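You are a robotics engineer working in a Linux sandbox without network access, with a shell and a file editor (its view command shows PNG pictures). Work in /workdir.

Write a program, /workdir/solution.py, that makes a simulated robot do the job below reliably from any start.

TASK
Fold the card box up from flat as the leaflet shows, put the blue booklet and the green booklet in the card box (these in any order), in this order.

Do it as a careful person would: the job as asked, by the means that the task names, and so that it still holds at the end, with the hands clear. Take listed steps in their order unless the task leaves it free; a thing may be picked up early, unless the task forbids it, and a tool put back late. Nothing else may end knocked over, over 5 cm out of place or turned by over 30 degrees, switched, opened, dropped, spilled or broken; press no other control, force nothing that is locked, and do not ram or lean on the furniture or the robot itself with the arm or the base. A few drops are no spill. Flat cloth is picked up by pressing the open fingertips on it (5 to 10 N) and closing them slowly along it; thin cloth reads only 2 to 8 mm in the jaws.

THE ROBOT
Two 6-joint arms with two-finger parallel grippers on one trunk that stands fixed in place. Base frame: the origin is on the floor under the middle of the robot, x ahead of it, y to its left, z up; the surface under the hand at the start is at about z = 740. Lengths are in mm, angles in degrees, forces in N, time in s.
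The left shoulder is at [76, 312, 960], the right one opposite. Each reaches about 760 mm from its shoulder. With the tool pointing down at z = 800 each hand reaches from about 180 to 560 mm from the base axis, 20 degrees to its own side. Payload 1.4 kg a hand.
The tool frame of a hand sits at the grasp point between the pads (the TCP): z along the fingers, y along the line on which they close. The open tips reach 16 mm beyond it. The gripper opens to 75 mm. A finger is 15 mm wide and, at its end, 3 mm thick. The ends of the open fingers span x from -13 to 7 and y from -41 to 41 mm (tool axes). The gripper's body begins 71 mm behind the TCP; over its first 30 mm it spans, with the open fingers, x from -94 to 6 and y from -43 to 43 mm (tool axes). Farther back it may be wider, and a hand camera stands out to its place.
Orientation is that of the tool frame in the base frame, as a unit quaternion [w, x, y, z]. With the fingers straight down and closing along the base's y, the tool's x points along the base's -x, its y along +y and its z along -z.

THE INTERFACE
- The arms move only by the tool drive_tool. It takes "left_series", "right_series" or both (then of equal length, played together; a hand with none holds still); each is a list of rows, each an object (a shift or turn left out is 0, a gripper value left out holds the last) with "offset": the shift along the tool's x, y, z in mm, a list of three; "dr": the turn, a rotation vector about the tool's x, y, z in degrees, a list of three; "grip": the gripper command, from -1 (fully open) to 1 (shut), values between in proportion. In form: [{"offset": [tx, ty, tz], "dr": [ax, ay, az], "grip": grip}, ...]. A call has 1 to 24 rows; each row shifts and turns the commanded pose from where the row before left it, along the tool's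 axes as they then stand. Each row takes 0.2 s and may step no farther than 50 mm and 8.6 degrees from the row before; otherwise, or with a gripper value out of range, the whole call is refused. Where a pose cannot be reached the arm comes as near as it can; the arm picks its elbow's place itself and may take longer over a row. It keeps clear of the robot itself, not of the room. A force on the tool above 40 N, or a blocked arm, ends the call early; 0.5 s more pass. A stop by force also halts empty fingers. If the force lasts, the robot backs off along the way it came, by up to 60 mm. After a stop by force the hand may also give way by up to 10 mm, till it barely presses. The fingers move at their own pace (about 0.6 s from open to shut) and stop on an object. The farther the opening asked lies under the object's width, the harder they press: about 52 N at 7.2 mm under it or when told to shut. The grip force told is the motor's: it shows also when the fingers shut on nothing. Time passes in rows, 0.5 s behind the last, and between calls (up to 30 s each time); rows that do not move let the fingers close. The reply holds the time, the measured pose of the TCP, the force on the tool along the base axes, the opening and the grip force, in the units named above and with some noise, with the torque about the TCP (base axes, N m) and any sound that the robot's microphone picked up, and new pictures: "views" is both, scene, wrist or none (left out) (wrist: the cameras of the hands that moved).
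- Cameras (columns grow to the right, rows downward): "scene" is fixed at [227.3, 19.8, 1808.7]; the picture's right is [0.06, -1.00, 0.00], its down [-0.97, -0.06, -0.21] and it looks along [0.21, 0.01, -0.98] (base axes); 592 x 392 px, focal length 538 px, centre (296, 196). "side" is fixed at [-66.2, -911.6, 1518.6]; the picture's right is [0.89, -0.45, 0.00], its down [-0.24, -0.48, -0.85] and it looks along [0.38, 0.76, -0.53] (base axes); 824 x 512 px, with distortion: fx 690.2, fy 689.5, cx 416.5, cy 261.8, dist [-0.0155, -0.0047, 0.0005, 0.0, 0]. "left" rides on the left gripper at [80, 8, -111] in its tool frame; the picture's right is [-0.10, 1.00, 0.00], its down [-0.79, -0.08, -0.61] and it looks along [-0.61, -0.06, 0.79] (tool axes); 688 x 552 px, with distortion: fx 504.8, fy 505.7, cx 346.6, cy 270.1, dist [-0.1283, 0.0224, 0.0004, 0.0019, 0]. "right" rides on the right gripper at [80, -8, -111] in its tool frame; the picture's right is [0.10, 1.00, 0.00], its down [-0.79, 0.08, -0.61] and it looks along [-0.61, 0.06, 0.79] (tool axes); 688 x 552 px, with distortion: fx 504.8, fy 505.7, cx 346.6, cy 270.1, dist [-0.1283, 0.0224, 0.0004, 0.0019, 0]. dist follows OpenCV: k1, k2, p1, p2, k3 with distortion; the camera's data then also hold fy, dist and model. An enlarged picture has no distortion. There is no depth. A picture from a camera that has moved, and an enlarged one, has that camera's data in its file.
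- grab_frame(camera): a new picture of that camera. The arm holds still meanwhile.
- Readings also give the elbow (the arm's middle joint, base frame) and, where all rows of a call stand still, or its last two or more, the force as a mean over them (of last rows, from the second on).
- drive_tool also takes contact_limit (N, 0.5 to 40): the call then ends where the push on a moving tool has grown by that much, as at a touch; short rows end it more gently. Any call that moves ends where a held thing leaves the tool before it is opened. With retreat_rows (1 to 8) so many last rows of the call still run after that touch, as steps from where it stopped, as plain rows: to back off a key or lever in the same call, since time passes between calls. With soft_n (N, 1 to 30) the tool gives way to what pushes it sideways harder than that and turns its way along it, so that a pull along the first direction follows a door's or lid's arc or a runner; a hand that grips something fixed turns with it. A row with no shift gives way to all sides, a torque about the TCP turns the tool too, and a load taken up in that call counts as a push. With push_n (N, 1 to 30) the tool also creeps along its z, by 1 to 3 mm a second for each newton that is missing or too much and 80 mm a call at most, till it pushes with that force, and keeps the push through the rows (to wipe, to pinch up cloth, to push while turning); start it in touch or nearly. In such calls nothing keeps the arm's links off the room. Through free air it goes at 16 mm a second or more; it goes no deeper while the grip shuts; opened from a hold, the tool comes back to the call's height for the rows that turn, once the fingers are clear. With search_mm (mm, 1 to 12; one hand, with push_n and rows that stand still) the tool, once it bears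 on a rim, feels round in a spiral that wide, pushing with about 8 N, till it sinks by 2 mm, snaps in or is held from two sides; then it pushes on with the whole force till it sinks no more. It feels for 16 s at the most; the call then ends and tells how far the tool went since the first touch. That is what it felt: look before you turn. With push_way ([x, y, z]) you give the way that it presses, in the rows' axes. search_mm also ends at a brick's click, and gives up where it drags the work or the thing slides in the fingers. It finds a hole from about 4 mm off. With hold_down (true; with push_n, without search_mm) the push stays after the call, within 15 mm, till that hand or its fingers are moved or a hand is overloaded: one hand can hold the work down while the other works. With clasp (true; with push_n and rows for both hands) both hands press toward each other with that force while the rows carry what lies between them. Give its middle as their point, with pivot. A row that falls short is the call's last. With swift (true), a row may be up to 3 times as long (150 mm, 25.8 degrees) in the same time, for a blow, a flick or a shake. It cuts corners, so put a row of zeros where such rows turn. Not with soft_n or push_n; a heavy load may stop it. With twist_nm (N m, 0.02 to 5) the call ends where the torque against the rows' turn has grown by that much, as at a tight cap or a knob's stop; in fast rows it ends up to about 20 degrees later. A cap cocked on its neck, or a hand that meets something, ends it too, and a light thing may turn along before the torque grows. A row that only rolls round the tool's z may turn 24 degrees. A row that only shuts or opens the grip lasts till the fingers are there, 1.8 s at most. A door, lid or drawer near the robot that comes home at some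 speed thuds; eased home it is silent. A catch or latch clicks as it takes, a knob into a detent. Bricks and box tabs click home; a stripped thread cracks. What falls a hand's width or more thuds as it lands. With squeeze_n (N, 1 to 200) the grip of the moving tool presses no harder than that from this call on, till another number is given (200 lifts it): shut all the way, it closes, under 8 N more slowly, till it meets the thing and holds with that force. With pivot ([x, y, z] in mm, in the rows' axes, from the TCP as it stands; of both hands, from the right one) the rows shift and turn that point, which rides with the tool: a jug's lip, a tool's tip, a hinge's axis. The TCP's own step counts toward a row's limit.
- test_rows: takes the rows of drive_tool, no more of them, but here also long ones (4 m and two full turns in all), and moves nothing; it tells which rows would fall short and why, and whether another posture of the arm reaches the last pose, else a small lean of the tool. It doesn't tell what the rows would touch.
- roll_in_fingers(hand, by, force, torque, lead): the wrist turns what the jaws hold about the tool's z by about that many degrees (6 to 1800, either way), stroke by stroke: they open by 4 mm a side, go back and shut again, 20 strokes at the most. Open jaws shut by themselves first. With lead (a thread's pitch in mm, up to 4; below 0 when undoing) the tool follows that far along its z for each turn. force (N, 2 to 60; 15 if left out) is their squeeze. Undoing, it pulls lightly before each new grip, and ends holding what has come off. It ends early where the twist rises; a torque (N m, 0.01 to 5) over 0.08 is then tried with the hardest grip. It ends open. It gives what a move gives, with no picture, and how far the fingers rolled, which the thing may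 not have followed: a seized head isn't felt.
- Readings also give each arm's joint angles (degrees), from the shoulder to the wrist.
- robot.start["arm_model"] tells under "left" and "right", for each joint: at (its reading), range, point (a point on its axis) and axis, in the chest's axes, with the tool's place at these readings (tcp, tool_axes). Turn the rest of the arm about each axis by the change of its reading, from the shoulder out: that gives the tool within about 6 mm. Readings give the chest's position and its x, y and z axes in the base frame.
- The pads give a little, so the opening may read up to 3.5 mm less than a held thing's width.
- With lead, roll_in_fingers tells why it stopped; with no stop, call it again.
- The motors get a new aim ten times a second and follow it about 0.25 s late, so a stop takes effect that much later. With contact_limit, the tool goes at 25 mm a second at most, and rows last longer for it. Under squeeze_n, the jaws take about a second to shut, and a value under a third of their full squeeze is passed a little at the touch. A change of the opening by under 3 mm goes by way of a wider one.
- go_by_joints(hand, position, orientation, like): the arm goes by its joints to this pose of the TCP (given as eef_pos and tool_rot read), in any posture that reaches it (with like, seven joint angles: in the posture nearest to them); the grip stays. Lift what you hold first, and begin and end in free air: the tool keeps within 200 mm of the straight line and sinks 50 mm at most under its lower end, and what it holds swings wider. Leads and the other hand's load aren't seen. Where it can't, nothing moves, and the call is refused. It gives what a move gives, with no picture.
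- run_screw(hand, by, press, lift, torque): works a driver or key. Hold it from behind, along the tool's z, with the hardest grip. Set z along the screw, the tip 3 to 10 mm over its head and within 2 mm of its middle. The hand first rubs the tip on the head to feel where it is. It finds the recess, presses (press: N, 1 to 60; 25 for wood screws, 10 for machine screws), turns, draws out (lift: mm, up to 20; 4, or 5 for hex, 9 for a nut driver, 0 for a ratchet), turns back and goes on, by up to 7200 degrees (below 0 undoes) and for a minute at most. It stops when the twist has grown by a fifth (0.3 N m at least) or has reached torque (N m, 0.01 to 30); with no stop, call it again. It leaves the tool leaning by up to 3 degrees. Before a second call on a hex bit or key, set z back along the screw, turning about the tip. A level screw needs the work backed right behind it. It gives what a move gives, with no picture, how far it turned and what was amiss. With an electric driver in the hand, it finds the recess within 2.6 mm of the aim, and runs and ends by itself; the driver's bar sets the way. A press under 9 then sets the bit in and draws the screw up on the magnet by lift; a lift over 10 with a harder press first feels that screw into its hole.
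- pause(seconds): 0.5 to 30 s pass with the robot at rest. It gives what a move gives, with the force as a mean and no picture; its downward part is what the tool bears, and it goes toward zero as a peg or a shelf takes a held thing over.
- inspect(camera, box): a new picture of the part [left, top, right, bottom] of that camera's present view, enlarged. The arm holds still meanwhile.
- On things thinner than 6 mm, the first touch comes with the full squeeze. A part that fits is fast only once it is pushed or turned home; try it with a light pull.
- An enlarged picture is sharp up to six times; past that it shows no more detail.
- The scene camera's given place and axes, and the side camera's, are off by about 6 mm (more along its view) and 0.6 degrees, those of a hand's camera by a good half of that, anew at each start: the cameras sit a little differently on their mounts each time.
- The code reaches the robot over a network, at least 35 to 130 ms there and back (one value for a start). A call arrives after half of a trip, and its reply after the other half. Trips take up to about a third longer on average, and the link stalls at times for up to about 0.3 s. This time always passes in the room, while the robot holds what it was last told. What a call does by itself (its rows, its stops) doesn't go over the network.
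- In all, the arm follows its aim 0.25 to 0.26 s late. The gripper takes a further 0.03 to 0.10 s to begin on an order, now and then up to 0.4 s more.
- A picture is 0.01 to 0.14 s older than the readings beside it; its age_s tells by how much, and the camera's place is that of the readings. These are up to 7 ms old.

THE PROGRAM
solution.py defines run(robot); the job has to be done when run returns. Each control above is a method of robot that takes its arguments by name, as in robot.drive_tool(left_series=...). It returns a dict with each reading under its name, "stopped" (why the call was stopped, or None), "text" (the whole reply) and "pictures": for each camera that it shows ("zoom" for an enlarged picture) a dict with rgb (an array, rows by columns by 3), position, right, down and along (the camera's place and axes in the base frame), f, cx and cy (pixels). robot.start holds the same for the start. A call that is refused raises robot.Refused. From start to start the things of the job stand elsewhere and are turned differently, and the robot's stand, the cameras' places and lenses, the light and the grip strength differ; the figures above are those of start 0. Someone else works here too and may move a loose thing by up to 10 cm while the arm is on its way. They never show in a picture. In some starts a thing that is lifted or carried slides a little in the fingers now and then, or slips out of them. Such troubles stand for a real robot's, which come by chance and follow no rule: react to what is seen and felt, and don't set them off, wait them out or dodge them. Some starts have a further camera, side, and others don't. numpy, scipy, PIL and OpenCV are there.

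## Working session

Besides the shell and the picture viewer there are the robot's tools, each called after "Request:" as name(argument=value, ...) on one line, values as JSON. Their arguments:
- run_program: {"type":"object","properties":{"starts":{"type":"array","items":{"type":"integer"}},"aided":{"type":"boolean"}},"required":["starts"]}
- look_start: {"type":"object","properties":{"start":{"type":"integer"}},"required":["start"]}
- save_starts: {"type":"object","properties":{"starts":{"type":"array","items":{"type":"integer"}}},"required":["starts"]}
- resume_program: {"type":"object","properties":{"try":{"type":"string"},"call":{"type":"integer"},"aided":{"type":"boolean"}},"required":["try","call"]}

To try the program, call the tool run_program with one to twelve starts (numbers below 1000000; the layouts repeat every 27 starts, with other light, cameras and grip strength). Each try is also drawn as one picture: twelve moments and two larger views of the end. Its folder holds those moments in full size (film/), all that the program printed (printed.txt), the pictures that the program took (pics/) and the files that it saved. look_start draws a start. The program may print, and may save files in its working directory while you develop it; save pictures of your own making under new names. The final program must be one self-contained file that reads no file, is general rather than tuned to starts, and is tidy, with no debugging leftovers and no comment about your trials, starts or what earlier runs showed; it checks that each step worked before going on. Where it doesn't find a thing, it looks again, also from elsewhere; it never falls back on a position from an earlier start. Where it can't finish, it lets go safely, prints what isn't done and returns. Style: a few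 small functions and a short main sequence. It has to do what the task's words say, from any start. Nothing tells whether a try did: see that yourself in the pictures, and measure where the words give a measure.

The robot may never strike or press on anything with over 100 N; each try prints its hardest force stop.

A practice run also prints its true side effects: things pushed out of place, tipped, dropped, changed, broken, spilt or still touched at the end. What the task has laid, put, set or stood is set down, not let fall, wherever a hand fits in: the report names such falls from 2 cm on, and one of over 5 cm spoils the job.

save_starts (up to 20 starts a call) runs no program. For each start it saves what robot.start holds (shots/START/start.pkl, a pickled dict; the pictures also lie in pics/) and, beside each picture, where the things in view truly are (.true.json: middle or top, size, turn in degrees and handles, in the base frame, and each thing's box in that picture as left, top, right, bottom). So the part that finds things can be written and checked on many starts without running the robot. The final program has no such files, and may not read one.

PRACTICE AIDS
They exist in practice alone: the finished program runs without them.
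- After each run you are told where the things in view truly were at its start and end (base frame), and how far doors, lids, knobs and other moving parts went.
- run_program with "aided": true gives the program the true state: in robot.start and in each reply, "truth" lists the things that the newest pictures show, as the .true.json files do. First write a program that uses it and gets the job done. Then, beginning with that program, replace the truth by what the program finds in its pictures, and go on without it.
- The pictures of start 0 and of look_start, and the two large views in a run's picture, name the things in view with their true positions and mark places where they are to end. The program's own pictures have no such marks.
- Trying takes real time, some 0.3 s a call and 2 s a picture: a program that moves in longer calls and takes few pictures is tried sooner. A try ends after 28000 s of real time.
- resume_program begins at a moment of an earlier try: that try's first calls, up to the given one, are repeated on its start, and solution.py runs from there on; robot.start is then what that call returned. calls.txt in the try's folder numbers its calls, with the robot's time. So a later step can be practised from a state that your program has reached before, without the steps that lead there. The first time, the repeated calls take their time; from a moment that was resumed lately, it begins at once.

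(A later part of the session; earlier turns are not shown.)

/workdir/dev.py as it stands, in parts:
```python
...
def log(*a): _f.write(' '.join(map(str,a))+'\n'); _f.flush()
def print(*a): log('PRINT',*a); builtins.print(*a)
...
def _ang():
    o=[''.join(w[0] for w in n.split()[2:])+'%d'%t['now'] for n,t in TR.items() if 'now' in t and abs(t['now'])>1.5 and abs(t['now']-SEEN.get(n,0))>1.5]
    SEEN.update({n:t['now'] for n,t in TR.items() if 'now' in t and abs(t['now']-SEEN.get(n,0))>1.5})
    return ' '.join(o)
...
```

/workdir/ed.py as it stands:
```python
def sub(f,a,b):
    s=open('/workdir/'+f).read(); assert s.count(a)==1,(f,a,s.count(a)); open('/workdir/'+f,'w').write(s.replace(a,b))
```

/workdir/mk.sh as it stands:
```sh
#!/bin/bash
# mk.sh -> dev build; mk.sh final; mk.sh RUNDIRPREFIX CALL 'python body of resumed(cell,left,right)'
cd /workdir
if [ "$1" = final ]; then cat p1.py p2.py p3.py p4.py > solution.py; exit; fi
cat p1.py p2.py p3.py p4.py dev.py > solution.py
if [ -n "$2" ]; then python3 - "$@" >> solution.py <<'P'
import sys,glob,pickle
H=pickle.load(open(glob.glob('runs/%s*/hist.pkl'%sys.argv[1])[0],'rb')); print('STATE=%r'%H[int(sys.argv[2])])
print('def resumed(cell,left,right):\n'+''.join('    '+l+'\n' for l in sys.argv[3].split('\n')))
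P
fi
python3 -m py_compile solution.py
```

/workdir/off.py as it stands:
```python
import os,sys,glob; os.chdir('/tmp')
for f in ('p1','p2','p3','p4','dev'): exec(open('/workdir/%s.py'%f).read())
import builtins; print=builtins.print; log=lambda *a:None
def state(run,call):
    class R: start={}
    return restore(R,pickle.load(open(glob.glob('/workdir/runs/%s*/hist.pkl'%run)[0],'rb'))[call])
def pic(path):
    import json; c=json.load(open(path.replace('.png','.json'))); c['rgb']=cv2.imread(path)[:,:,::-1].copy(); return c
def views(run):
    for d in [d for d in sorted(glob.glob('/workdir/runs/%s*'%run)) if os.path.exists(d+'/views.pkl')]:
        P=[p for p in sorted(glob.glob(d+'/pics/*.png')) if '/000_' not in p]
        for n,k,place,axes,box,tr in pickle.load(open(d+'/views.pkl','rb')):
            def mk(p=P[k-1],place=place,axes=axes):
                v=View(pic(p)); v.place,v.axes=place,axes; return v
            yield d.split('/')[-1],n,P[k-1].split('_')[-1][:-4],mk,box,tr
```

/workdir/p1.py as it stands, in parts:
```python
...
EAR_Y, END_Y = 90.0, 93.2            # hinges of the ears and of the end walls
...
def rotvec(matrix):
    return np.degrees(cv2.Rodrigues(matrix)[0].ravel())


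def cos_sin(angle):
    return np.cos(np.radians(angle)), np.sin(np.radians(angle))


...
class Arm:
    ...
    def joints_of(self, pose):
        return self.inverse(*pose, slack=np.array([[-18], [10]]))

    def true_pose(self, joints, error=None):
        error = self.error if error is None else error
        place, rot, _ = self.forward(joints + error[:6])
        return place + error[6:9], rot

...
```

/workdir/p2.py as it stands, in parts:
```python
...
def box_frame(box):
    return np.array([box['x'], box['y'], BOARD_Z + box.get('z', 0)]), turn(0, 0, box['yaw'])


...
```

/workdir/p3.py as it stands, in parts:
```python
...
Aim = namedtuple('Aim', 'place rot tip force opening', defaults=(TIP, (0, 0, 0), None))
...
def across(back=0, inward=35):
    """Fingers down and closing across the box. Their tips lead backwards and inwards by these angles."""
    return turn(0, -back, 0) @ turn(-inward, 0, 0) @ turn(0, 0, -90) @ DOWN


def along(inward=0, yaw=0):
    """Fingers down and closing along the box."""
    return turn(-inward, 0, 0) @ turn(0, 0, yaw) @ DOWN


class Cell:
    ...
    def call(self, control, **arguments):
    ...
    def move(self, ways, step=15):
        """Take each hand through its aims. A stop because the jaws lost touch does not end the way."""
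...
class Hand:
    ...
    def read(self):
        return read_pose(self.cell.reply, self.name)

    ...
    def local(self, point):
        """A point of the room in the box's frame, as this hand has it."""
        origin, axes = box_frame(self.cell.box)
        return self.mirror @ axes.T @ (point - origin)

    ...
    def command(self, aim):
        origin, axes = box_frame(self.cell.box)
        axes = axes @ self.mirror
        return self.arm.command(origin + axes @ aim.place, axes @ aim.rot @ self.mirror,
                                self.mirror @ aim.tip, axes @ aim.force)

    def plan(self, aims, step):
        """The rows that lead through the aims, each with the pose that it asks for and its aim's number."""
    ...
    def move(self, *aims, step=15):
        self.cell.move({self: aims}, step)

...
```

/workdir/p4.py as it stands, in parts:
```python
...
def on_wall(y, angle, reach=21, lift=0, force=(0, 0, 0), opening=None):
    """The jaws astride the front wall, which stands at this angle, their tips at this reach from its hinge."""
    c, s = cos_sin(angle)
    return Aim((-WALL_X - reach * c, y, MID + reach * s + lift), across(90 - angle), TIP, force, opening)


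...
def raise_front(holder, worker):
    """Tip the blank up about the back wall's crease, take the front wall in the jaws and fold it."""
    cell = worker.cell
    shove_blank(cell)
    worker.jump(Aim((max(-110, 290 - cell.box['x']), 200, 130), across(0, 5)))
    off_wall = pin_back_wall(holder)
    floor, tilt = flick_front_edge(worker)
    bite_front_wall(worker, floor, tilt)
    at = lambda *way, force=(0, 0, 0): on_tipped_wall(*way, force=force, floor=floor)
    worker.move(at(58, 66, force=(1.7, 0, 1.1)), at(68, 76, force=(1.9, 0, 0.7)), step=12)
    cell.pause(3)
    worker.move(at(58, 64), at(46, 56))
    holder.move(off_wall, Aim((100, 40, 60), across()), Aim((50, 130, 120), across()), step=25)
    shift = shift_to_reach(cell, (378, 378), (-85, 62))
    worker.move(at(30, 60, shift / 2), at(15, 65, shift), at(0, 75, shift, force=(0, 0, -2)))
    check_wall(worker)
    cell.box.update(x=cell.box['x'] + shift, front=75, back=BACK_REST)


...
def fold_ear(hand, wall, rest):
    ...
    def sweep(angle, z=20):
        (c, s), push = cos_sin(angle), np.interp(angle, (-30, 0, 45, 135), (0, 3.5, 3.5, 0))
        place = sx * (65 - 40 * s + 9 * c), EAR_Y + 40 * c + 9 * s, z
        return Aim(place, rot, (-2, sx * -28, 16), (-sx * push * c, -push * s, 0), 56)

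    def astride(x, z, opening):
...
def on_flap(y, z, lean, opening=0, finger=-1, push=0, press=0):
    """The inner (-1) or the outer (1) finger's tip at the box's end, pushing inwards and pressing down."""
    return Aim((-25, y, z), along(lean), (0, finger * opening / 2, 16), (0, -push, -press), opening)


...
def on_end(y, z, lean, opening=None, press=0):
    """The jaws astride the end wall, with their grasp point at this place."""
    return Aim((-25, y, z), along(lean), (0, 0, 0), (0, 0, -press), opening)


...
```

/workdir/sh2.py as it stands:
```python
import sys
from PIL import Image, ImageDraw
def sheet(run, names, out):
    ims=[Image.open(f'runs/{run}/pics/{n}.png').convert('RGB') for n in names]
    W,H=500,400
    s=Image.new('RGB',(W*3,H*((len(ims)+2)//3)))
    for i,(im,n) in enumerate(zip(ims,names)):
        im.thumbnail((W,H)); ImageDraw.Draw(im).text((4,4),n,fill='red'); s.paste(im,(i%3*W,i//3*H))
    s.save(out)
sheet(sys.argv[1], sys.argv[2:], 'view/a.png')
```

```bash
cd /workdir && grep "fold_ear:\|raise_bac\|press_bac\|HINGE\|PRINT\|STOP\|raise_fro" runs/066_start7/log.txt | cut -c1-130
```

```text
57 raise_fro:4 r [-64 201 129] e [-1 1 -1] op0.2  box[-0.2 -0.4 0.5]
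72 raise_fro:9 r [15 34 140] e [5 2 0] op2.0 fw4 bw68 box[37.6 -5.8 0.4] t69
74 raise_fro:11 r [-33 33 115] e [3 1 4] op2.0 bw48 box[17.6 -5.1 0.4] t49
75 raise_fro:12 l [51 130 119] e [1 0 -1] op0.0  box[18.6 -5.1 0.4] t49
76 raise_fro:14 r [-39 29 29] e [3 -3 4] op2.4 fw70 bw36 box[27.5 1 2.4]
109 HINGE left back ear -12 / -11.3
109 HINGE left front ear 0 / 0.0
110 fold_ear:13 l [106 111 31] e [7 -1 11] op55.8  box[1.1 -3.6 0.9]
111 fold_ear:14 l [59 66 22] e [-1 4 0] op55.8 lbe128 box[0.1 -3.6 0.9]
112 fold_ear:15 l op15.3 lbe154 box[0.1 -3.6 0.9]
114 fold_ear:17 l [48 63 77] e [-2 1 -3] op45.4 lbe91 box[0.1 -3.6 0.9]
115 fold_ear:13 l [-78 123 24] e [9 -1 4] op56.4  box[0.1 -3.6 0.9]
116 fold_ear:14 l [-59 64 22] e [1 2 0] op56.4 lfe129 box[1.1 -3.6 0.9]
117 fold_ear:15 l op15.3 lfe164 box[2.1 -4.6 -0.1]
119 fold_ear:17 l [-50 63 78] e [0 1 -2] op44.9 lfe91 box[2.1 -4.6 -0.1]
123 HINGE left back ear 90 / 91.2
123 HINGE left front ear 93 / 91.8
164 HINGE right back ear -9 / -11.2
164 HINGE right front ear 0 / 0.0
165 fold_ear:13 r [117 102 49] e [17 -10 29] op55.7  box[-2.4 2 0.5]
166 fold_ear:14 r [59 66 21] e [-1 4 -1] op56.0 rbe129 box[-2.4 2 0.5]
167 fold_ear:15 r op14.9 rbe157 box[-1.4 2 0.5]
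169 fold_ear:17 r [48 63 76] e [-2 1 -4] op45.1 rbe87 box[-1.4 2 0.5]
170 fold_ear:13 r [-78 123 25] e [9 -1 5] op56.0  box[-1.4 2 0.5]
171 fold_ear:14 r [-59 65 22] e [1 3 0] op56.0 rfe131 box[-1.4 2 0.5]
172 fold_ear:15 r op15.0 rfe157 box[-1.4 2 0.5]
174 fold_ear:17 r [-50 62 78] e [0 0 -2] op45.2 rfe87 box[-1.4 2 0.5]
178 HINGE right back ear 87 / 87.1
178 HINGE right front ear 90 / 87.0
```

```bash
cd /workdir && python3 - <<'E'
import glob,re,numpy as np
R=[]
for f in glob.glob('runs/0[6-9]*/log.txt')+glob.glob('runs/1*/log.txt'):
    for m in re.finditer(r'HINGE (\w+) back ear (-?\d+) / (-?[\d.]+)',open(f).read()):
        if float(m[3])<30: R.append((int(m[2]),round(float(m[3]))))
print(len(R),sorted(R,key=lambda r:r[1]))
E
cat > t29.py <<'E'
exec(open('/workdir/off.py').read())
c=state('066_start7',109); L,R=c.hands
def miss(h,aim):
    p,r=h.command(aim._replace(force=(0,0,0))); q,Q=h.arm.true_pose(h.arm.joints_of((p,r))); Q=Q@h.mirror
    return round(np.linalg.norm(h.local(q+Q@aim.tip)-aim.place)), round(np.linalg.norm(rotvec(aim.rot.T@h.mirror@box_frame(c.box)[1].T@Q)))
aims=dict(w98=on_wall(32,98),w65=on_wall(32,65),above=on_wall(32,60,80),lift=on_wall(32,66,lift=60),ear56=Aim((-87,124,20),across(0,32),(-2,28,16)),ear8=Aim((-87,124,20),across(0,32),(-2,4,16)),ear8hi=Aim((-87,124,75),across(0,32),(-2,4,16)),
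 pinch=Aim((-60,62,22),across(0,32),(-2,0,16)),flap=on_flap(96,33,45,42,1),end=on_end(88,30,0),lay=Aim((0,36,5),along(),(0,0,16)))
for x in (392,378,371,360,350):
    c.box['x']=x
    for h in (L,R): print(x,h.name[0],round(h.arm.error[6]),' '.join('%s %d/%d'%(k,*miss(h,a)) for k,a in aims.items()))
E
python3 t29.py
```

```text
52 [(0, -44), (-36, -38), (-33, -37), (-33, -36), (-36, -36), (-33, -36), (-33, -35), (-36, -34), (-33, -33), (-33, -32), (-30, -31), (-18, -18), (-18, -18), (-18, -17), (-18, -17), (-18, -16), (-18, -16), (-12, -12), (-12, -12), (-12, -12), (-12, -12), (-12, -12), (-12, -12), (-12, -12), (-12, -12), (-12, -12), (-12, -11), (-9, -11), (-12, -11), (-12, -11), (-12, -11), (-9, -10), (-12, -10), (-12, -10), (-12, -10), (-12, -10), (-12, -10), (-9, -8), (-9, -8), (-9, -5), (-6, -5), (-9, -3), (-6, -3), (-6, -2), (-3, -2), (-6, 0), (-3, 0), (6, 2), (6, 3), (69, 3), (9, 5), (3, 8)]
392 l 14 w98 0/0 w65 0/0 above 0/0 lift 0/0 ear56 0/0 ear8 0/0 ear8hi 0/0 pinch 0/0 flap 0/0 end 0/0 lay 0/0
392 r 27 w98 0/0 w65 0/0 above 0/0 lift 0/0 ear56 0/0 ear8 0/0 ear8hi 0/0 pinch 0/0 flap 0/0 end 0/0 lay 0/0
378 l 14 w98 0/0 w65 0/0 above 0/0 lift 0/0 ear56 0/0 ear8 0/0 ear8hi 0/0 pinch 0/0 flap 0/0 end 0/0 lay 0/0
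378 r 27 w98 0/0 w65 0/0 above 0/0 lift 0/0 ear56 0/0 ear8 0/0 ear8hi 0/0 pinch 0/0 flap 0/0 end 0/0 lay 0/0
371 l 14 w98 0/0 w65 0/0 above 0/0 lift 0/0 ear56 0/0 ear8 0/0 ear8hi 0/0 pinch 0/0 flap 0/0 end 0/0 lay 0/0
371 r 27 w98 0/0 w65 0/0 above 0/0 lift 0/0 ear56 0/0 ear8 0/0 ear8hi 0/0 pinch 0/0 flap 0/0 end 0/0 lay 0/0
360 l 14 w98 0/0 w65 0/0 above 0/0 lift 0/0 ear56 0/0 ear8 0/0 ear8hi 0/0 pinch 0/0 flap 0/0 end 0/0 lay 0/0
360 r 27 w98 0/0 w65 0/0 above 0/0 lift 0/0 ear56 0/0 ear8 0/0 ear8hi 0/0 pinch 0/0 flap 0/0 end 0/0 lay 0/0
350 l 14 w98 0/0 w65 0/0 above 0/0 lift 0/0 ear56 0/0 ear8 0/0 ear8hi 0/0 pinch 0/0 flap 0/0 end 0/0 lay 0/0
350 r 27 w98 0/0 w65 0/0 above 0/0 lift 0/0 ear56 0/0 ear8 0/0 ear8hi 0/0 pinch 0/0 flap 0/0 end 0/0 lay 0/0
```

```bash
cd /workdir && grep -h "fold_ear:13" runs/100*/log.txt runs/089*/log.txt runs/066_start17/log.txt | cut -c1-70; python3 - <<'E'
from ed import sub
sub('p4.py','''        place = sx * (65 - 40 * s + 9 * c), EAR_Y + 40 * c + 9 * s, z
        return Aim(place, rot, (-2, sx * -28, 16), (-sx * push * c, -push * s, 0), 56)
''','''        x, y = 65 - 40 * s + 9 * c, EAR_Y + 40 * c + 9 * s
        opening = np.clip(98 - x, 4, 56) if wall == 'back' else 56  # the leaflet stands behind the box
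        return Aim((sx * x, y, z), rot, (-2, -sx * opening / 2, 16), (-sx * push * c, -push * s, 0), opening)
''')
sub('p4.py','(378, 378), (-85, 62))','(378, 378), (-85, 48))')
E
./mk.sh
```

```text
109 fold_ear:13 l [101 112 22] e [1 1 2] op55.6  box[-1 -2.4 -0.4]
114 fold_ear:13 l [-78 124 24] e [9 0 4] op55.8  box[-1 -3.4 -0.4]
166 fold_ear:13 r [97 112 20] e [-2 0 0] op56.0  box[-0.1 1.2 0.5]
171 fold_ear:13 r [-78 125 24] e [9 1 4] op56.5  box[-1.1 1.2 -0.5]
100 fold_ear:13 l [99 111 22] e [0 -1 2] op56.1  box[0.9 -1.4 0.5]
105 fold_ear:13 l [-78 124 24] e [9 -1 4] op55.9  box[-0.1 -2.5 0.5]
156 fold_ear:13 r [99 112 23] e [0 0 3] op55.7  box[-2.1 1.5 1.2]
161 fold_ear:13 r [-83 123 23] e [6 0 3] op56.2  box[-2.1 1.5 1.2]
101 fold_ear:13 l [100 112 23] e [1 0 3] op56.0  box[-1.2 -4.3 0.1]
106 fold_ear:13 l [-77 125 24] e [10 1 4] op56.4  box[-1.2 -4.3 0.1]
156 fold_ear:13 r [100 112 23] e [0 0 3] op56.2  box[-1.8 2.8 0.4]
161 fold_ear:13 r [-79 124 24] e [8 0 4] op56.7  box[-1.8 1.8 0.4]
```

Request:
run_program(starts=[7,8125], aided=true)

```text
start 7: the program ran to its end; ended at 431 s after 294 calls; force stops 0; side effects: none; picture: runs/103_start7/film.png
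truly, at the start (base frame, mm): card box middle [312.0, 24.0, 753.0], turned -91.0 degrees; blue booklet middle [364.0, 361.0, 763.0], turned -62.0 degrees; card box inside top [316.0, 24.0, 755.0], turned -91.0 degrees; green booklet middle [286.0, -313.0, 763.0], turned 176.0 degrees; card box right inner wall middle [311.0, -148.0, 753.0], turned to 0.0 degrees (shut 90.0, open 0.0); card box right wall top middle [311.0, -121.0, 753.0], turned to 0.0 degrees (shut 90.0, open 0.0); card box right outer wall middle [311.0, -94.0, 753.0], turned to 0.0 degrees (shut 90.0, open 0.0); card box right front ear middle [227.0, -92.0, 753.0], turned to 0.0 degrees (shut 90.0, open 0.0); card box right back ear middle [395.0, -94.0, 753.0], turned to 0.0 degrees (shut 90.0, open 0.0); blue work board middle [302.0, 24.0, 746.0], turned -91.0 degrees; card box front wall middle [227.0, 25.0, 753.0], turned to 0.0 degrees (shut 90.0, open 0.0); card box back wall middle [398.0, 23.0, 753.0], turned to 0.0 degrees (shut 90.0, open 0.0); leaflet middle [579.0, -60.0, 873.0], turned -93.0 degrees; card box left outer wall middle [313.0, 141.0, 753.0], turned to 0.0 degrees (shut 90.0, open 0.0); card box left front ear middle [229.0, 141.0, 753.0], turned to 0.0 degrees (shut 90.0, open 0.0); card box left back ear middle [398.0, 140.0, 753.0], turned to 0.0 degrees (shut 90.0, open 0.0)
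truly, at the end (base frame, mm): card box middle [361.0, 14.0, 753.0], turned -91.0 degrees; blue booklet middle [361.0, 50.0, 766.0], turned -92.0 degrees; card box inside top [365.0, 14.0, 755.0], turned -91.0 degrees; green booklet middle [361.0, -23.0, 766.0], turned 89.0 degrees; blue paste cloth middle [482.0, -620.0, 767.0], its own corners [[543.0, -620.0, 755.0], [502.0, -696.0, 746.0], [551.0, -654.0, 746.0], [442.0, -529.0, 741.0]], 20% lying open; rag tray middle [587.0, -632.0, 747.0], turned -90.0 degrees; card box left wall top middle [363.0, 105.0, 802.0], turned to 80.7 degrees (shut 90.0, open 0.0); card box left front ear middle [328.0, 105.0, 777.0], turned to 89.5 degrees (shut 90.0, open 0.0); card box left outer wall middle [363.0, 108.0, 778.0], turned to 89.5 degrees (shut 90.0, open 0.0); card box left inner wall middle [363.0, 101.0, 779.0], turned to 98.3 degrees (shut 90.0, open 0.0); card box left back ear middle [398.0, 104.0, 777.0], turned to 89.5 degrees (shut 90.0, open 0.0); card box right wall top middle [359.0, -76.0, 802.0], turned to 80.2 degrees (shut 90.0, open 0.0)
truly, parts that move: card box right inner wall turns from 90 (shut) to 0 (open) degrees: 0 at the start, 0 to 111.1 on the way, 98.8 at the end; card box right wall top turns from 90 (shut) to 0 (open) degrees: 0 at the start, 0 to 99.7 on the way, 80.2 at the end; card box right outer wall turns from 90 (shut) to 0 (open) degrees: 0 at the start, 0 to 90.6 on the way, 89.5 at the end; card box right front ear turns from 90 (shut) to 0 (open) degrees: 0 at the start, 0 to 158.5 on the way, 89.5 at the end; card box right back ear turns from 90 (shut) to 0 (open) degrees: 0 at the start, -24.7 to 158.7 on the way, 89.5 at the end; card box front wall turns from 90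 (shut) to 0 (open) degrees: 0 at the start, 0 to 94.6 on the way, 88.9 at the end; card box back wall turns from 90 (shut) to 0 (open) degrees: 0 at the start, 0 to 147.3 on the way, 88.9 at the end; card box left outer wall turns from 90 (shut) to 0 (open) degrees: 0 at the start, -0.4 to 90.6 on the way, 89.5 at the end
Trying to put the blue booklet in: the booklet is not in the jaws

start 8125: the program ran to its end; ended at 370 s after 253 calls; force stops 0; side effects: none; picture: runs/103_start8125/film.png
truly, at the start (base frame, mm): card box middle [370.0, -12.0, 753.0], turned -90.0 degrees; blue booklet middle [329.0, 244.0, 763.0], turned 21.0 degrees; card box inside top [374.0, -12.0, 755.0], turned -90.0 degrees; green booklet middle [317.0, -314.0, 763.0], turned -141.0 degrees; card box left front ear middle [285.0, 104.0, 753.0], turned to 0.0 degrees (shut 90.0, open 0.0); card box left outer wall middle [369.0, 105.0, 753.0], turned to 0.0 degrees (shut 90.0, open 0.0); card box front wall middle [284.0, -13.0, 753.0], turned to 0.0 degrees (shut 90.0, open 0.0); card box left wall top middle [369.0, 132.0, 753.0], turned to 0.0 degrees (shut 90.0, open 0.0); card box right front ear middle [286.0, -130.0, 753.0], turned to 0.0 degrees (shut 90.0, open 0.0); card box left inner wall middle [369.0, 159.0, 753.0], turned to 0.0 degrees (shut 90.0, open 0.0); card box right inner wall middle [370.0, -184.0, 753.0], turned to 0.0 degrees (shut 90.0, open 0.0); card box right wall top middle [370.0, -157.0, 753.0], turned to 0.0 degrees (shut 90.0, open 0.0); card box right outer wall middle [370.0, -130.0, 753.0], turned to 0.0 degrees (shut 90.0, open 0.0); blue work board middle [360.0, -12.0, 746.0], turned -90.0 degrees; card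 box left back ear middle [453.0, 105.0, 753.0], turned to 0.0 degrees (shut 90.0, open 0.0); card box right back ear middle [454.0, -129.0, 753.0], turned to 0.0 degrees (shut 90.0, open 0.0)
truly, at the end (base frame, mm): card box middle [404.0, -13.0, 753.0], turned -88.0 degrees; blue booklet middle [407.0, 24.0, 766.0], turned 92.0 degrees; card box inside top [408.0, -13.0, 755.0], turned -88.0 degrees; green booklet middle [409.0, -50.0, 766.0], turned -88.0 degrees; blue paste cloth middle [532.0, -620.0, 767.0], its own corners [[593.0, -620.0, 755.0], [552.0, -696.0, 746.0], [601.0, -654.0, 746.0], [492.0, -529.0, 741.0]], 20% lying open; card box left wall top middle [401.0, 77.0, 802.0], turned to 80.6 degrees (shut 90.0, open 0.0); rag tray middle [637.0, -632.0, 747.0], turned -90.0 degrees; card box left front ear middle [366.0, 76.0, 777.0], turned to 89.5 degrees (shut 90.0, open 0.0); card box right front ear middle [372.0, -104.0, 777.0], turned to 89.5 degrees (shut 90.0, open 0.0); card box right wall top middle [407.0, -103.0, 802.0], turned to 80.4 degrees (shut 90.0, open 0.0); card box left outer wall middle [401.0, 81.0, 778.0], turned to 89.5 degrees (shut 90.0, open 0.0); card box right outer wall middle [407.0, -106.0, 778.0], turned to 89.5 degrees (shut 90.0, open 0.0); card box left inner wall middle [402.0, 74.0, 779.0], turned to 98.4 degrees (shut 90.0, open 0.0)
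truly, parts that move: card box left front ear turns from 90 (shut) to 0 (open) degrees: 0 at the start, 0 to 151.1 on the way, 89.5 at the end; card box left outer wall turns from 90 (shut) to 0 (open) degrees: 0 at the start, 0 to 90.6 on the way, 89.5 at the end; card box front wall turns from 90 (shut) to 0 (open) degrees: 0 at the start, 0 to 94.6 on the way, 88.7 at the end; card box left wall top turns from 90 (shut) to 0 (open) degrees: 0 at the start, 0 to 99.1 on the way, 80.6 at the end; card box right front ear turns from 90 (shut) to 0 (open) degrees: 0 at the start, 0 to 157.7 on the way, 89.5 at the end; card box left inner wall turns from 90 (shut) to 0 (open) degrees: 0 at the start, 0 to 110.5 on the way, 98.4 at the end; card box right inner wall turns from 90 (shut) to 0 (open) degrees: 0 at the start, 0 to 106.9 on the way, 98.7 at the end; card box right wall top turns from 90 (shut) to 0 (open) degrees: 0 at the start, 0 to 99.7 on the way, 80.4 at the end
```

```bash
cd /workdir && ./mk.sh final; for r in $(ls -d runs/* | tail -2); do echo $r; grep "fold_ear:1[456]\|raise_bac\|HINGE.*back\|PRINT\|STOP\|NOTE\|raise_fro:14\|steady\|END" $r/log.txt | cut -c1-120 | grep -v "steady.* e \[-\?[0-4] -\?[0-4] -\?[0-4]\]"; done
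```

```text
runs/103_start7
76 raise_fro:14 r [-53 29 28] e [4 -3 3] op1.9 fw70 bw36 box[14.1 1.1 2.1]
77 steady:5 r [-53 30 28] e [5 0 -2] op1.9 fw94 box[4.9 0.1 1.1]
84 raise_bac:8 l [113 50 19] e [1 0 2] op40.0  box[-0.5 -2.4 1.1]
85 raise_bac:9 l [64 52 35] e [-1 2 1] op40.4 bw81 box[-0.5 -2.4 1.1]
109 HINGE left back ear -9 / -9.4
110 fold_ear:14 l [101 111 22] e [1 -1 2] op3.4  box[-0.2 -1.3 0.6]
111 fold_ear:15 l [88 92 27] e [28 30 5] op55.8 fw88 bw97 lbe17 box[-4.1 -4.4 -0.4]
112 fold_ear:16 l op14.8 lbe5 box[-3.1 -4.3 -0.4]
115 fold_ear:14 l [-78 124 24] e [9 0 4] op56.4  box[-5.1 -3.4 0.6]
116 fold_ear:15 l [-60 64 22] e [0 2 0] op56.4 lfe128 box[-4.1 -3.4 0.6]
117 fold_ear:16 l op15.3 lfe158 box[-3.1 -3.3 -0.4]
123 HINGE left back ear 3 / 4.6
124 fold_ear:14 l [101 111 22] e [1 -1 2] op3.1  box[-1.1 -0.4 0]
125 fold_ear:15 l [62 71 20] e [2 9 -2] op56.0 bw89 lbe124 box[-2 -6.4 -1]
126 fold_ear:16 l op14.6 bw85 lbe153 box[-2 -6.4 -1]
132 HINGE left back ear 87 / 86.0
   NOTE 152 stopped in row 1 (left hand): the held thing left the tool; the commanded pose is now the measured one
   STOP 152 stopped in row 1 (left hand): the held thing left the tool; the comman
   NOTE 156 heard: click, click
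176 HINGE right back ear -9 / -9.3
177 fold_ear:14 r [101 112 22] e [1 0 2] op3.5  box[-1.1 2.7 0.3]
178 fold_ear:15 r [57 66 20] e [-3 4 -2] op55.6 rbe126 box[-1.1 2.7 0.3]
179 fold_ear:16 r op15.0 rbe158 bw89 box[-1.1 2.7 0.3]
182 fold_ear:14 r [-79 124 23] e [9 -1 3] op55.8  box[-1.1 2.7 0.3]
183 fold_ear:15 r [-59 65 21] e [1 3 -1] op56.2 rfe130 box[-1.1 2.7 0.3]
184 fold_ear:16 r op15.1 rfe158 box[-1.1 2.7 0.3]
190 HINGE right back ear 87 / 88.1
   NOTE 213 heard: click, click
   NOTE 241 stopped in row 3 (left hand): the held thing left the tool; the commanded pose is now the measured one
   STOP 241 stopped in row 3 (left hand): the held thing left the tool; the comman
PRINT Trying to put the blue booklet in: the booklet is not in the jaws
END 294  [0 36 13] [0 -37 13]
runs/103_start8125
67 raise_fro:14 r [-33 27 28] e [7 -5 4] op2.1 fw70 bw37 box[33.3 1.2 1.8]
68 steady:5 r [-51 26 28] e [7 -1 -1] op2.1 fw94 box[5.6 1.2 1.8]
75 raise_bac:8 l [114 50 19] e [2 0 3] op39.4  box[-0.6 -1.7 0.8]
76 raise_bac:9 l [66 52 35] e [0 2 0] op40.3 bw81 box[-1.6 -1.8 0.8]
100 HINGE left back ear -12 / -11.1
101 fold_ear:14 l [100 112 22] e [0 0 2] op3.5  box[-0.8 -2.1 0.4]
102 fold_ear:15 l [65 74 21] e [5 12 -1] op56.5 fw88 lbe113 bw92 box[-4.6 -11.2 -1.6]
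103 fold_ear:16 l op15.1 lbe135 bw83 box[-4.6 -11.2 -1.6]
106 fold_ear:14 l [-77 125 24] e [10 0 4] op55.7  box[-4.6 -10.2 -0.6]
107 fold_ear:15 l [-56 62 24] e [4 0 2] op55.7 lfe121 box[-4.6 -10.2 -0.6]
108 fold_ear:16 l op15.0 lfe151 box[-4.6 -10.2 -0.6]
114 HINGE left back ear 75 / 75.0
   NOTE 137 heard: click, click
157 HINGE right back ear -12 / -11.0
158 fold_ear:14 r [101 110 23] e [1 -2 3] op3.8  box[-2.6 3 0.5]
159 fold_ear:15 r [56 67 21] e [-4 5 -1] op55.8 rbe125 box[-2.6 3 0.5]
160 fold_ear:16 r op15.0 rbe158 bw89 box[-2.6 2 0.5]
163 fold_ear:14 r [-77 123 23] e [10 -1 3] op55.8  box[-2.6 2 0.5]
164 fold_ear:15 r [-59 64 23] e [1 2 1] op56.1 rfe131 box[-1.6 3 0.5]
165 fold_ear:16 r op15.0 rfe157 box[-1.6 3 0.5]
171 HINGE right back ear 84 / 87.0
   NOTE 194 heard: click, click
END 253  [3 37 13] [5 -37 13]
```

```bash
cd /workdir && cat > ear.sh <<'E'
#!/bin/bash
./mk.sh $1 $2 "rot=across(0,32); sx=1
def sweep(angle,z=20):
    (c, s), push = cos_sin(angle), np.interp(angle, (-30, 0, 45, 135), (0, 3.5, 3.5, 0))
    x, y = 65 - 40 * s + 9 * c, EAR_Y + 40 * c + 9 * s
    opening = np.clip(98 - x, 4, 56)
    return Aim((sx * x, y, z), rot, (-2, -sx * opening / 2, 16), (-sx * push * c, -push * s, 0), opening)
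A=[sweep(a) for a in np.linspace(-45,120,11)[1:]]
log([n for _,_,n in left.plan(A,12)])
for a in A: left.move(a,step=12); cell.call('grab_frame',camera='left'); log(_ang())"
E
chmod +x ear.sh; ./ear.sh 103_start7 110
```

```text
(no output)
```

Request:
resume_program(try="103_start7", call=110, aided=true)

```text
start 7: the program ran to its end; ended at 184 s after 20 calls; force stops 0; side effects: order box front is still touched; order box left back ear is still touched; picture: runs/104_start7/film.png
truly, at the start (base frame, mm): card box middle [312.0, 24.0, 753.0], turned -91.0 degrees; blue booklet middle [364.0, 361.0, 763.0], turned -62.0 degrees; card box inside top [316.0, 24.0, 755.0], turned -91.0 degrees; green booklet middle [286.0, -313.0, 763.0], turned 176.0 degrees; card box right inner wall middle [311.0, -148.0, 753.0], turned to 0.0 degrees (shut 90.0, open 0.0); card box right wall top middle [311.0, -121.0, 753.0], turned to 0.0 degrees (shut 90.0, open 0.0); card box right outer wall middle [311.0, -94.0, 753.0], turned to 0.0 degrees (shut 90.0, open 0.0); card box right front ear middle [227.0, -92.0, 753.0], turned to 0.0 degrees (shut 90.0, open 0.0); card box right back ear middle [395.0, -94.0, 753.0], turned to 0.0 degrees (shut 90.0, open 0.0); blue work board middle [302.0, 24.0, 746.0], turned -91.0 degrees; card box front wall middle [227.0, 25.0, 753.0], turned to 0.0 degrees (shut 90.0, open 0.0); card box back wall middle [398.0, 23.0, 753.0], turned to 0.0 degrees (shut 90.0, open 0.0); leaflet middle [579.0, -60.0, 873.0], turned -93.0 degrees; card box left outer wall middle [313.0, 141.0, 753.0], turned to 0.0 degrees (shut 90.0, open 0.0); card box left front ear middle [229.0, 141.0, 753.0], turned to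 0.0 degrees (shut 90.0, open 0.0); card box left back ear middle [398.0, 140.0, 753.0], turned to 0.0 degrees (shut 90.0, open 0.0)
truly, at the end (base frame, mm): card box middle [362.0, 24.0, 753.0], turned -90.0 degrees; blue booklet middle [364.0, 361.0, 763.0], turned -62.0 degrees; card box inside top [366.0, 24.0, 755.0], turned -90.0 degrees; green booklet middle [286.0, -313.0, 763.0], turned 176.0 degrees; card box front wall middle [299.0, 24.0, 778.0], turned to 88.2 degrees (shut 90.0, open 0.0); card box left back ear middle [396.0, 112.0, 775.0], turned to 92.1 degrees (shut 90.0, open 0.0); blue work board middle [302.0, 24.0, 746.0], turned -91.0 degrees; card box left outer wall middle [363.0, 141.0, 754.0], turned to 0.3 degrees (shut 90.0, open 0.0); card box left wall top middle [363.0, 168.0, 754.0], turned to 1.2 degrees (shut 90.0, open 0.0); card box right front ear middle [299.0, -93.0, 776.0], turned to 0.0 degrees (shut 90.0, open 0.0); card box left inner wall middle [363.0, 195.0, 755.0], turned to 0.1 degrees (shut 90.0, open 0.0); card box back wall middle [422.0, 23.0, 778.0], turned to 92.1 degrees (shut 90.0, open 0.0); card box right outer wall middle [361.0, -94.0, 754.0], turned to 0.3 degrees (shut 90.0, open 0.0); card box left front ear middle [300.0, 141.0, 776.0], turned to 0.0 degrees (shut 90.0, open 0.0); card box right wall top middle [361.0, -121.0, 754.0], turned to -0.0 degrees (shut 90.0, open 0.0); card box right back ear middle [426.0, -93.0, 776.0], turned to -9.4 degrees (shut 90.0, open 0.0)
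truly, parts that move: card box right inner wall turns from 90 (shut) to 0 (open) degrees: 0 at the start, 0 to 0 on the way, 0 at the end; card box right wall top turns from 90 (shut) to 0 (open) degrees: 0 at the start, 0 to 0 on the way, -0 at the end; card box right outer wall turns from 90 (shut) to 0 (open) degrees: 0 at the start, 0 to 1.1 on the way, 0.3 at the end; card box right front ear turns from 90 (shut) to 0 (open) degrees: 0 at the start, 0 to 0 on the way, 0 at the end; card box right back ear turns from 90 (shut) to 0 (open) degrees: 0 at the start, -24.7 to 0.5 on the way, -9.4 at the end; card box front wall turns from 90 (shut) to 0 (open) degrees: 0 at the start, 0 to 94.6 on the way, 88.2 at the end; card box back wall turns from 90 (shut) to 0 (open) degrees: 0 at the start, 0 to 147.3 on the way, 92.1 at the end; card box left outer wall turns from 90 (shut) to 0 (open) degrees: 0 at the start, -1.3 to 1.1 on the way, 0.3 at the end
```

```bash
cd /workdir && ./mk.sh final; r=$(ls -d runs/* | tail -1); echo $r; grep -v '^$' $r/log.txt | cut -c1-130; python3 sh2.py ${r#runs/} $(ls $r/pics | grep png | sed 's/.png//' | sed -n '2,7p')
```

```text
runs/104_start7
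[0, 0, 1, 1, 2, 2, 3, 4, 5, 6, 7, 8, 9]
111 resumed:9 l [89 121 17] e [-3 0 -3] op6.9 lbe-9 fw86 bw86 rbe-9 box[-0.2 -1.3 0.6]
113 resumed:9 l [68 127 16] e [-14 0 -4] op15.8 lbe3 box[-0.2 -1.3 0.6]
115 resumed:9 l [50 128 16] e [-20 -2 -4] op26.8 lbe20 bw95 box[-0.2 -1.3 0.6]
117 resumed:9 l [46 127 17] e [-13 -3 -3] op38.4 lbe22 box[-0.2 -0.3 0.6]
119 resumed:9 l [44 127 19] e [-4 0 -1] op50.2  box[-1.2 -0.3 1.6]
121 resumed:9 l [45 125 19] e [7 5 -1] op56.3 bw97 box[-1.2 -0.3 1.6]
123 resumed:9 l [46 125 19] e [15 14 -1] op56.1  box[-1.2 -0.3 0.6]
125 resumed:9 l [49 122 20] e [23 21 0] op56.1 bw95 box[-2.1 -4.3 0.6]
127 resumed:9 l [49 118 20] e [25 29 0] op56.1 lbe28 fw88 box[-2.1 -5.3 -0.4]
129 resumed:9 l [38 91 21] e [12 13 1] op56.3 lbe86 bw92 box[-2.1 -6.3 -0.4]
lbe90
END 130 rfe0 low0 lwt1 row0 liw0 rwt0 lfe0 rbe-9 [2 337 10] [-76 -337 10]
```

View /workdir/view/a.png

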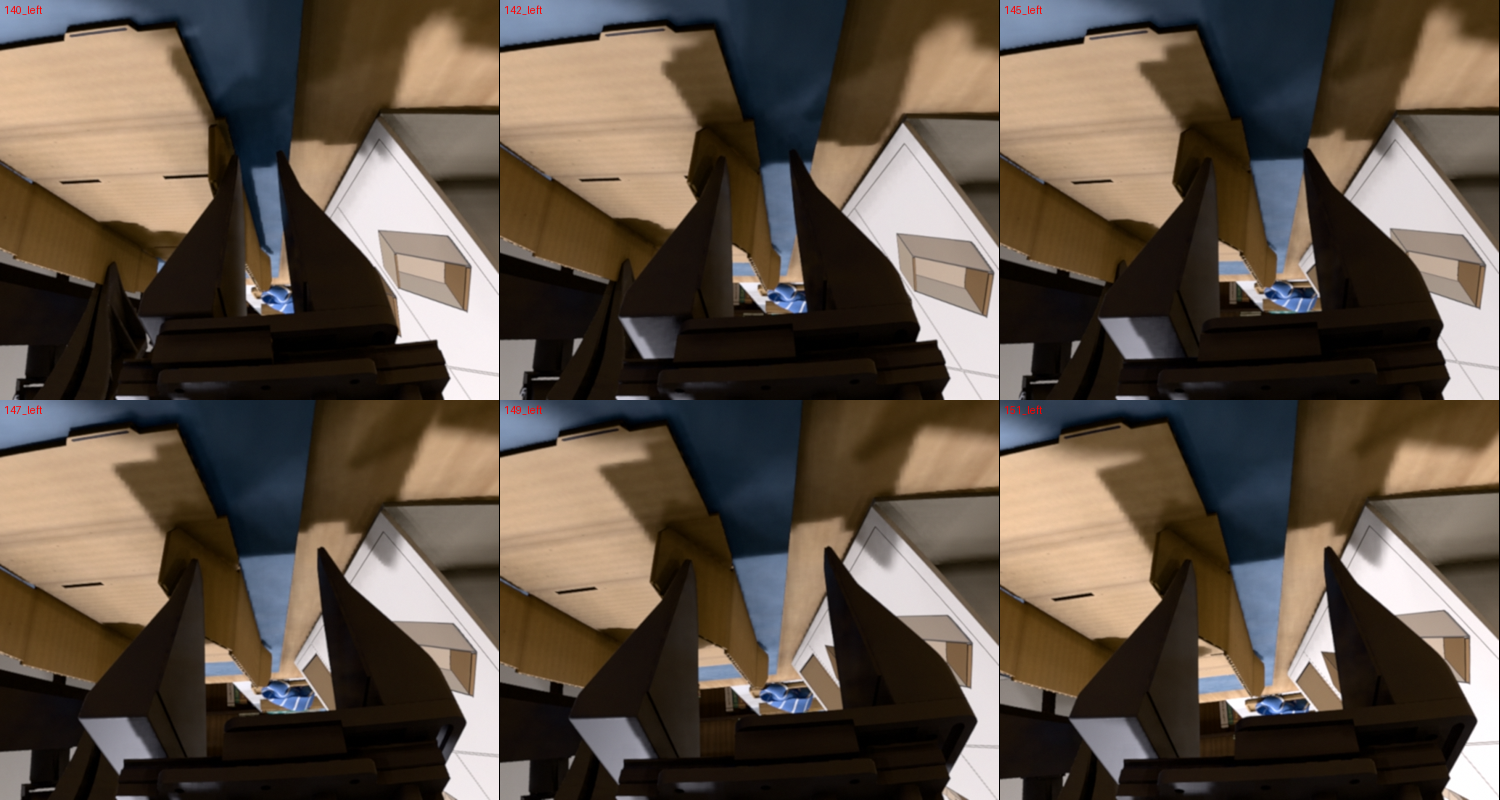

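```bash
cd /workdir && ls && wc -l p1.py p2.py p3.py p4.py solution.py && cat mk.sh ear.sh && diff old/v78/p4.py p4.py
```

```text
__pycache__
dev.py
drop2.sh
dropt.sh
dry.py
ear.sh
ed.py
ends.py
fit0.py
geo.py
idk.py
kin.py
last.sh
lg.sh
lib0.py
mk.sh
off.py
old
p1.py
p2.py
p3.py
p4.py
pics
re10.sh
re8.sh
re9.sh
rec.sh
rect.py
res.py
runs
sh2.py
sheet.py
shots
solution.py
st.py
start0
state.py
t1.py
t10.py
t11.py
t12.py
t13.py
t14.py
t15.py
t16.py
t17.py
t18.py
t19.py
t2.py
t20.py
t21.py
t22.py
t23.py
t24.py
t25.py
t26.py
t27.py
t28.py
t29.py
t3.py
t4.py
t5.py
t6.py
t7.py
t8.py
t9.py
view
   115 p1.py
   286 p2.py
   148 p3.py
   660 p4.py
  1209 solution.py
  2418 total
#!/bin/bash
# mk.sh -> dev build; mk.sh final; mk.sh RUNDIRPREFIX CALL 'python body of resumed(cell,left,right)'
cd /workdir
if [ "$1" = final ]; then cat p1.py p2.py p3.py p4.py > solution.py; exit; fi
cat p1.py p2.py p3.py p4.py dev.py > solution.py
if [ -n "$2" ]; then python3 - "$@" >> solution.py <<'P'
import sys,glob,pickle
H=pickle.load(open(glob.glob('runs/%s*/hist.pkl'%sys.argv[1])[0],'rb')); print('STATE=%r'%H[int(sys.argv[2])])
print('def resumed(cell,left,right):\n'+''.join('    '+l+'\n' for l in sys.argv[3].split('\n')))
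P
fi
python3 -m py_compile solution.py
#!/bin/bash
./mk.sh $1 $2 "rot=across(0,32); sx=1
def sweep(angle,z=20):
    (c, s), push = cos_sin(angle), np.interp(angle, (-30, 0, 45, 135), (0, 3.5, 3.5, 0))
    x, y = 65 - 40 * s + 9 * c, EAR_Y + 40 * c + 9 * s
    opening = np.clip(98 - x, 4, 56)
    return Aim((sx * x, y, z), rot, (-2, -sx * opening / 2, 16), (-sx * push * c, -push * s, 0), opening)
A=[sweep(a) for a in np.linspace(-45,120,11)[1:]]
log([n for _,_,n in left.plan(A,12)])
for a in A: left.move(a,step=12); cell.call('grab_frame',camera='left'); log(_ang())"
225c225
<     shift = shift_to_reach(cell, (378, 378), (-85, 62))
---
>     shift = shift_to_reach(cell, (378, 378), (-85, 48))
325,326c325,327
<         place = sx * (65 - 40 * s + 9 * c), EAR_Y + 40 * c + 9 * s, z
<         return Aim(place, rot, (-2, sx * -28, 16), (-sx * push * c, -push * s, 0), 56)
---
>         x, y = 65 - 40 * s + 9 * c, EAR_Y + 40 * c + 9 * s
>         opening = np.clip(98 - x, 4, 56) if wall == 'back' else 56  # the leaflet stands behind the box
>         return Aim((sx * x, y, z), rot, (-2, -sx * opening / 2, 16), (-sx * push * c, -push * s, 0), opening)
```

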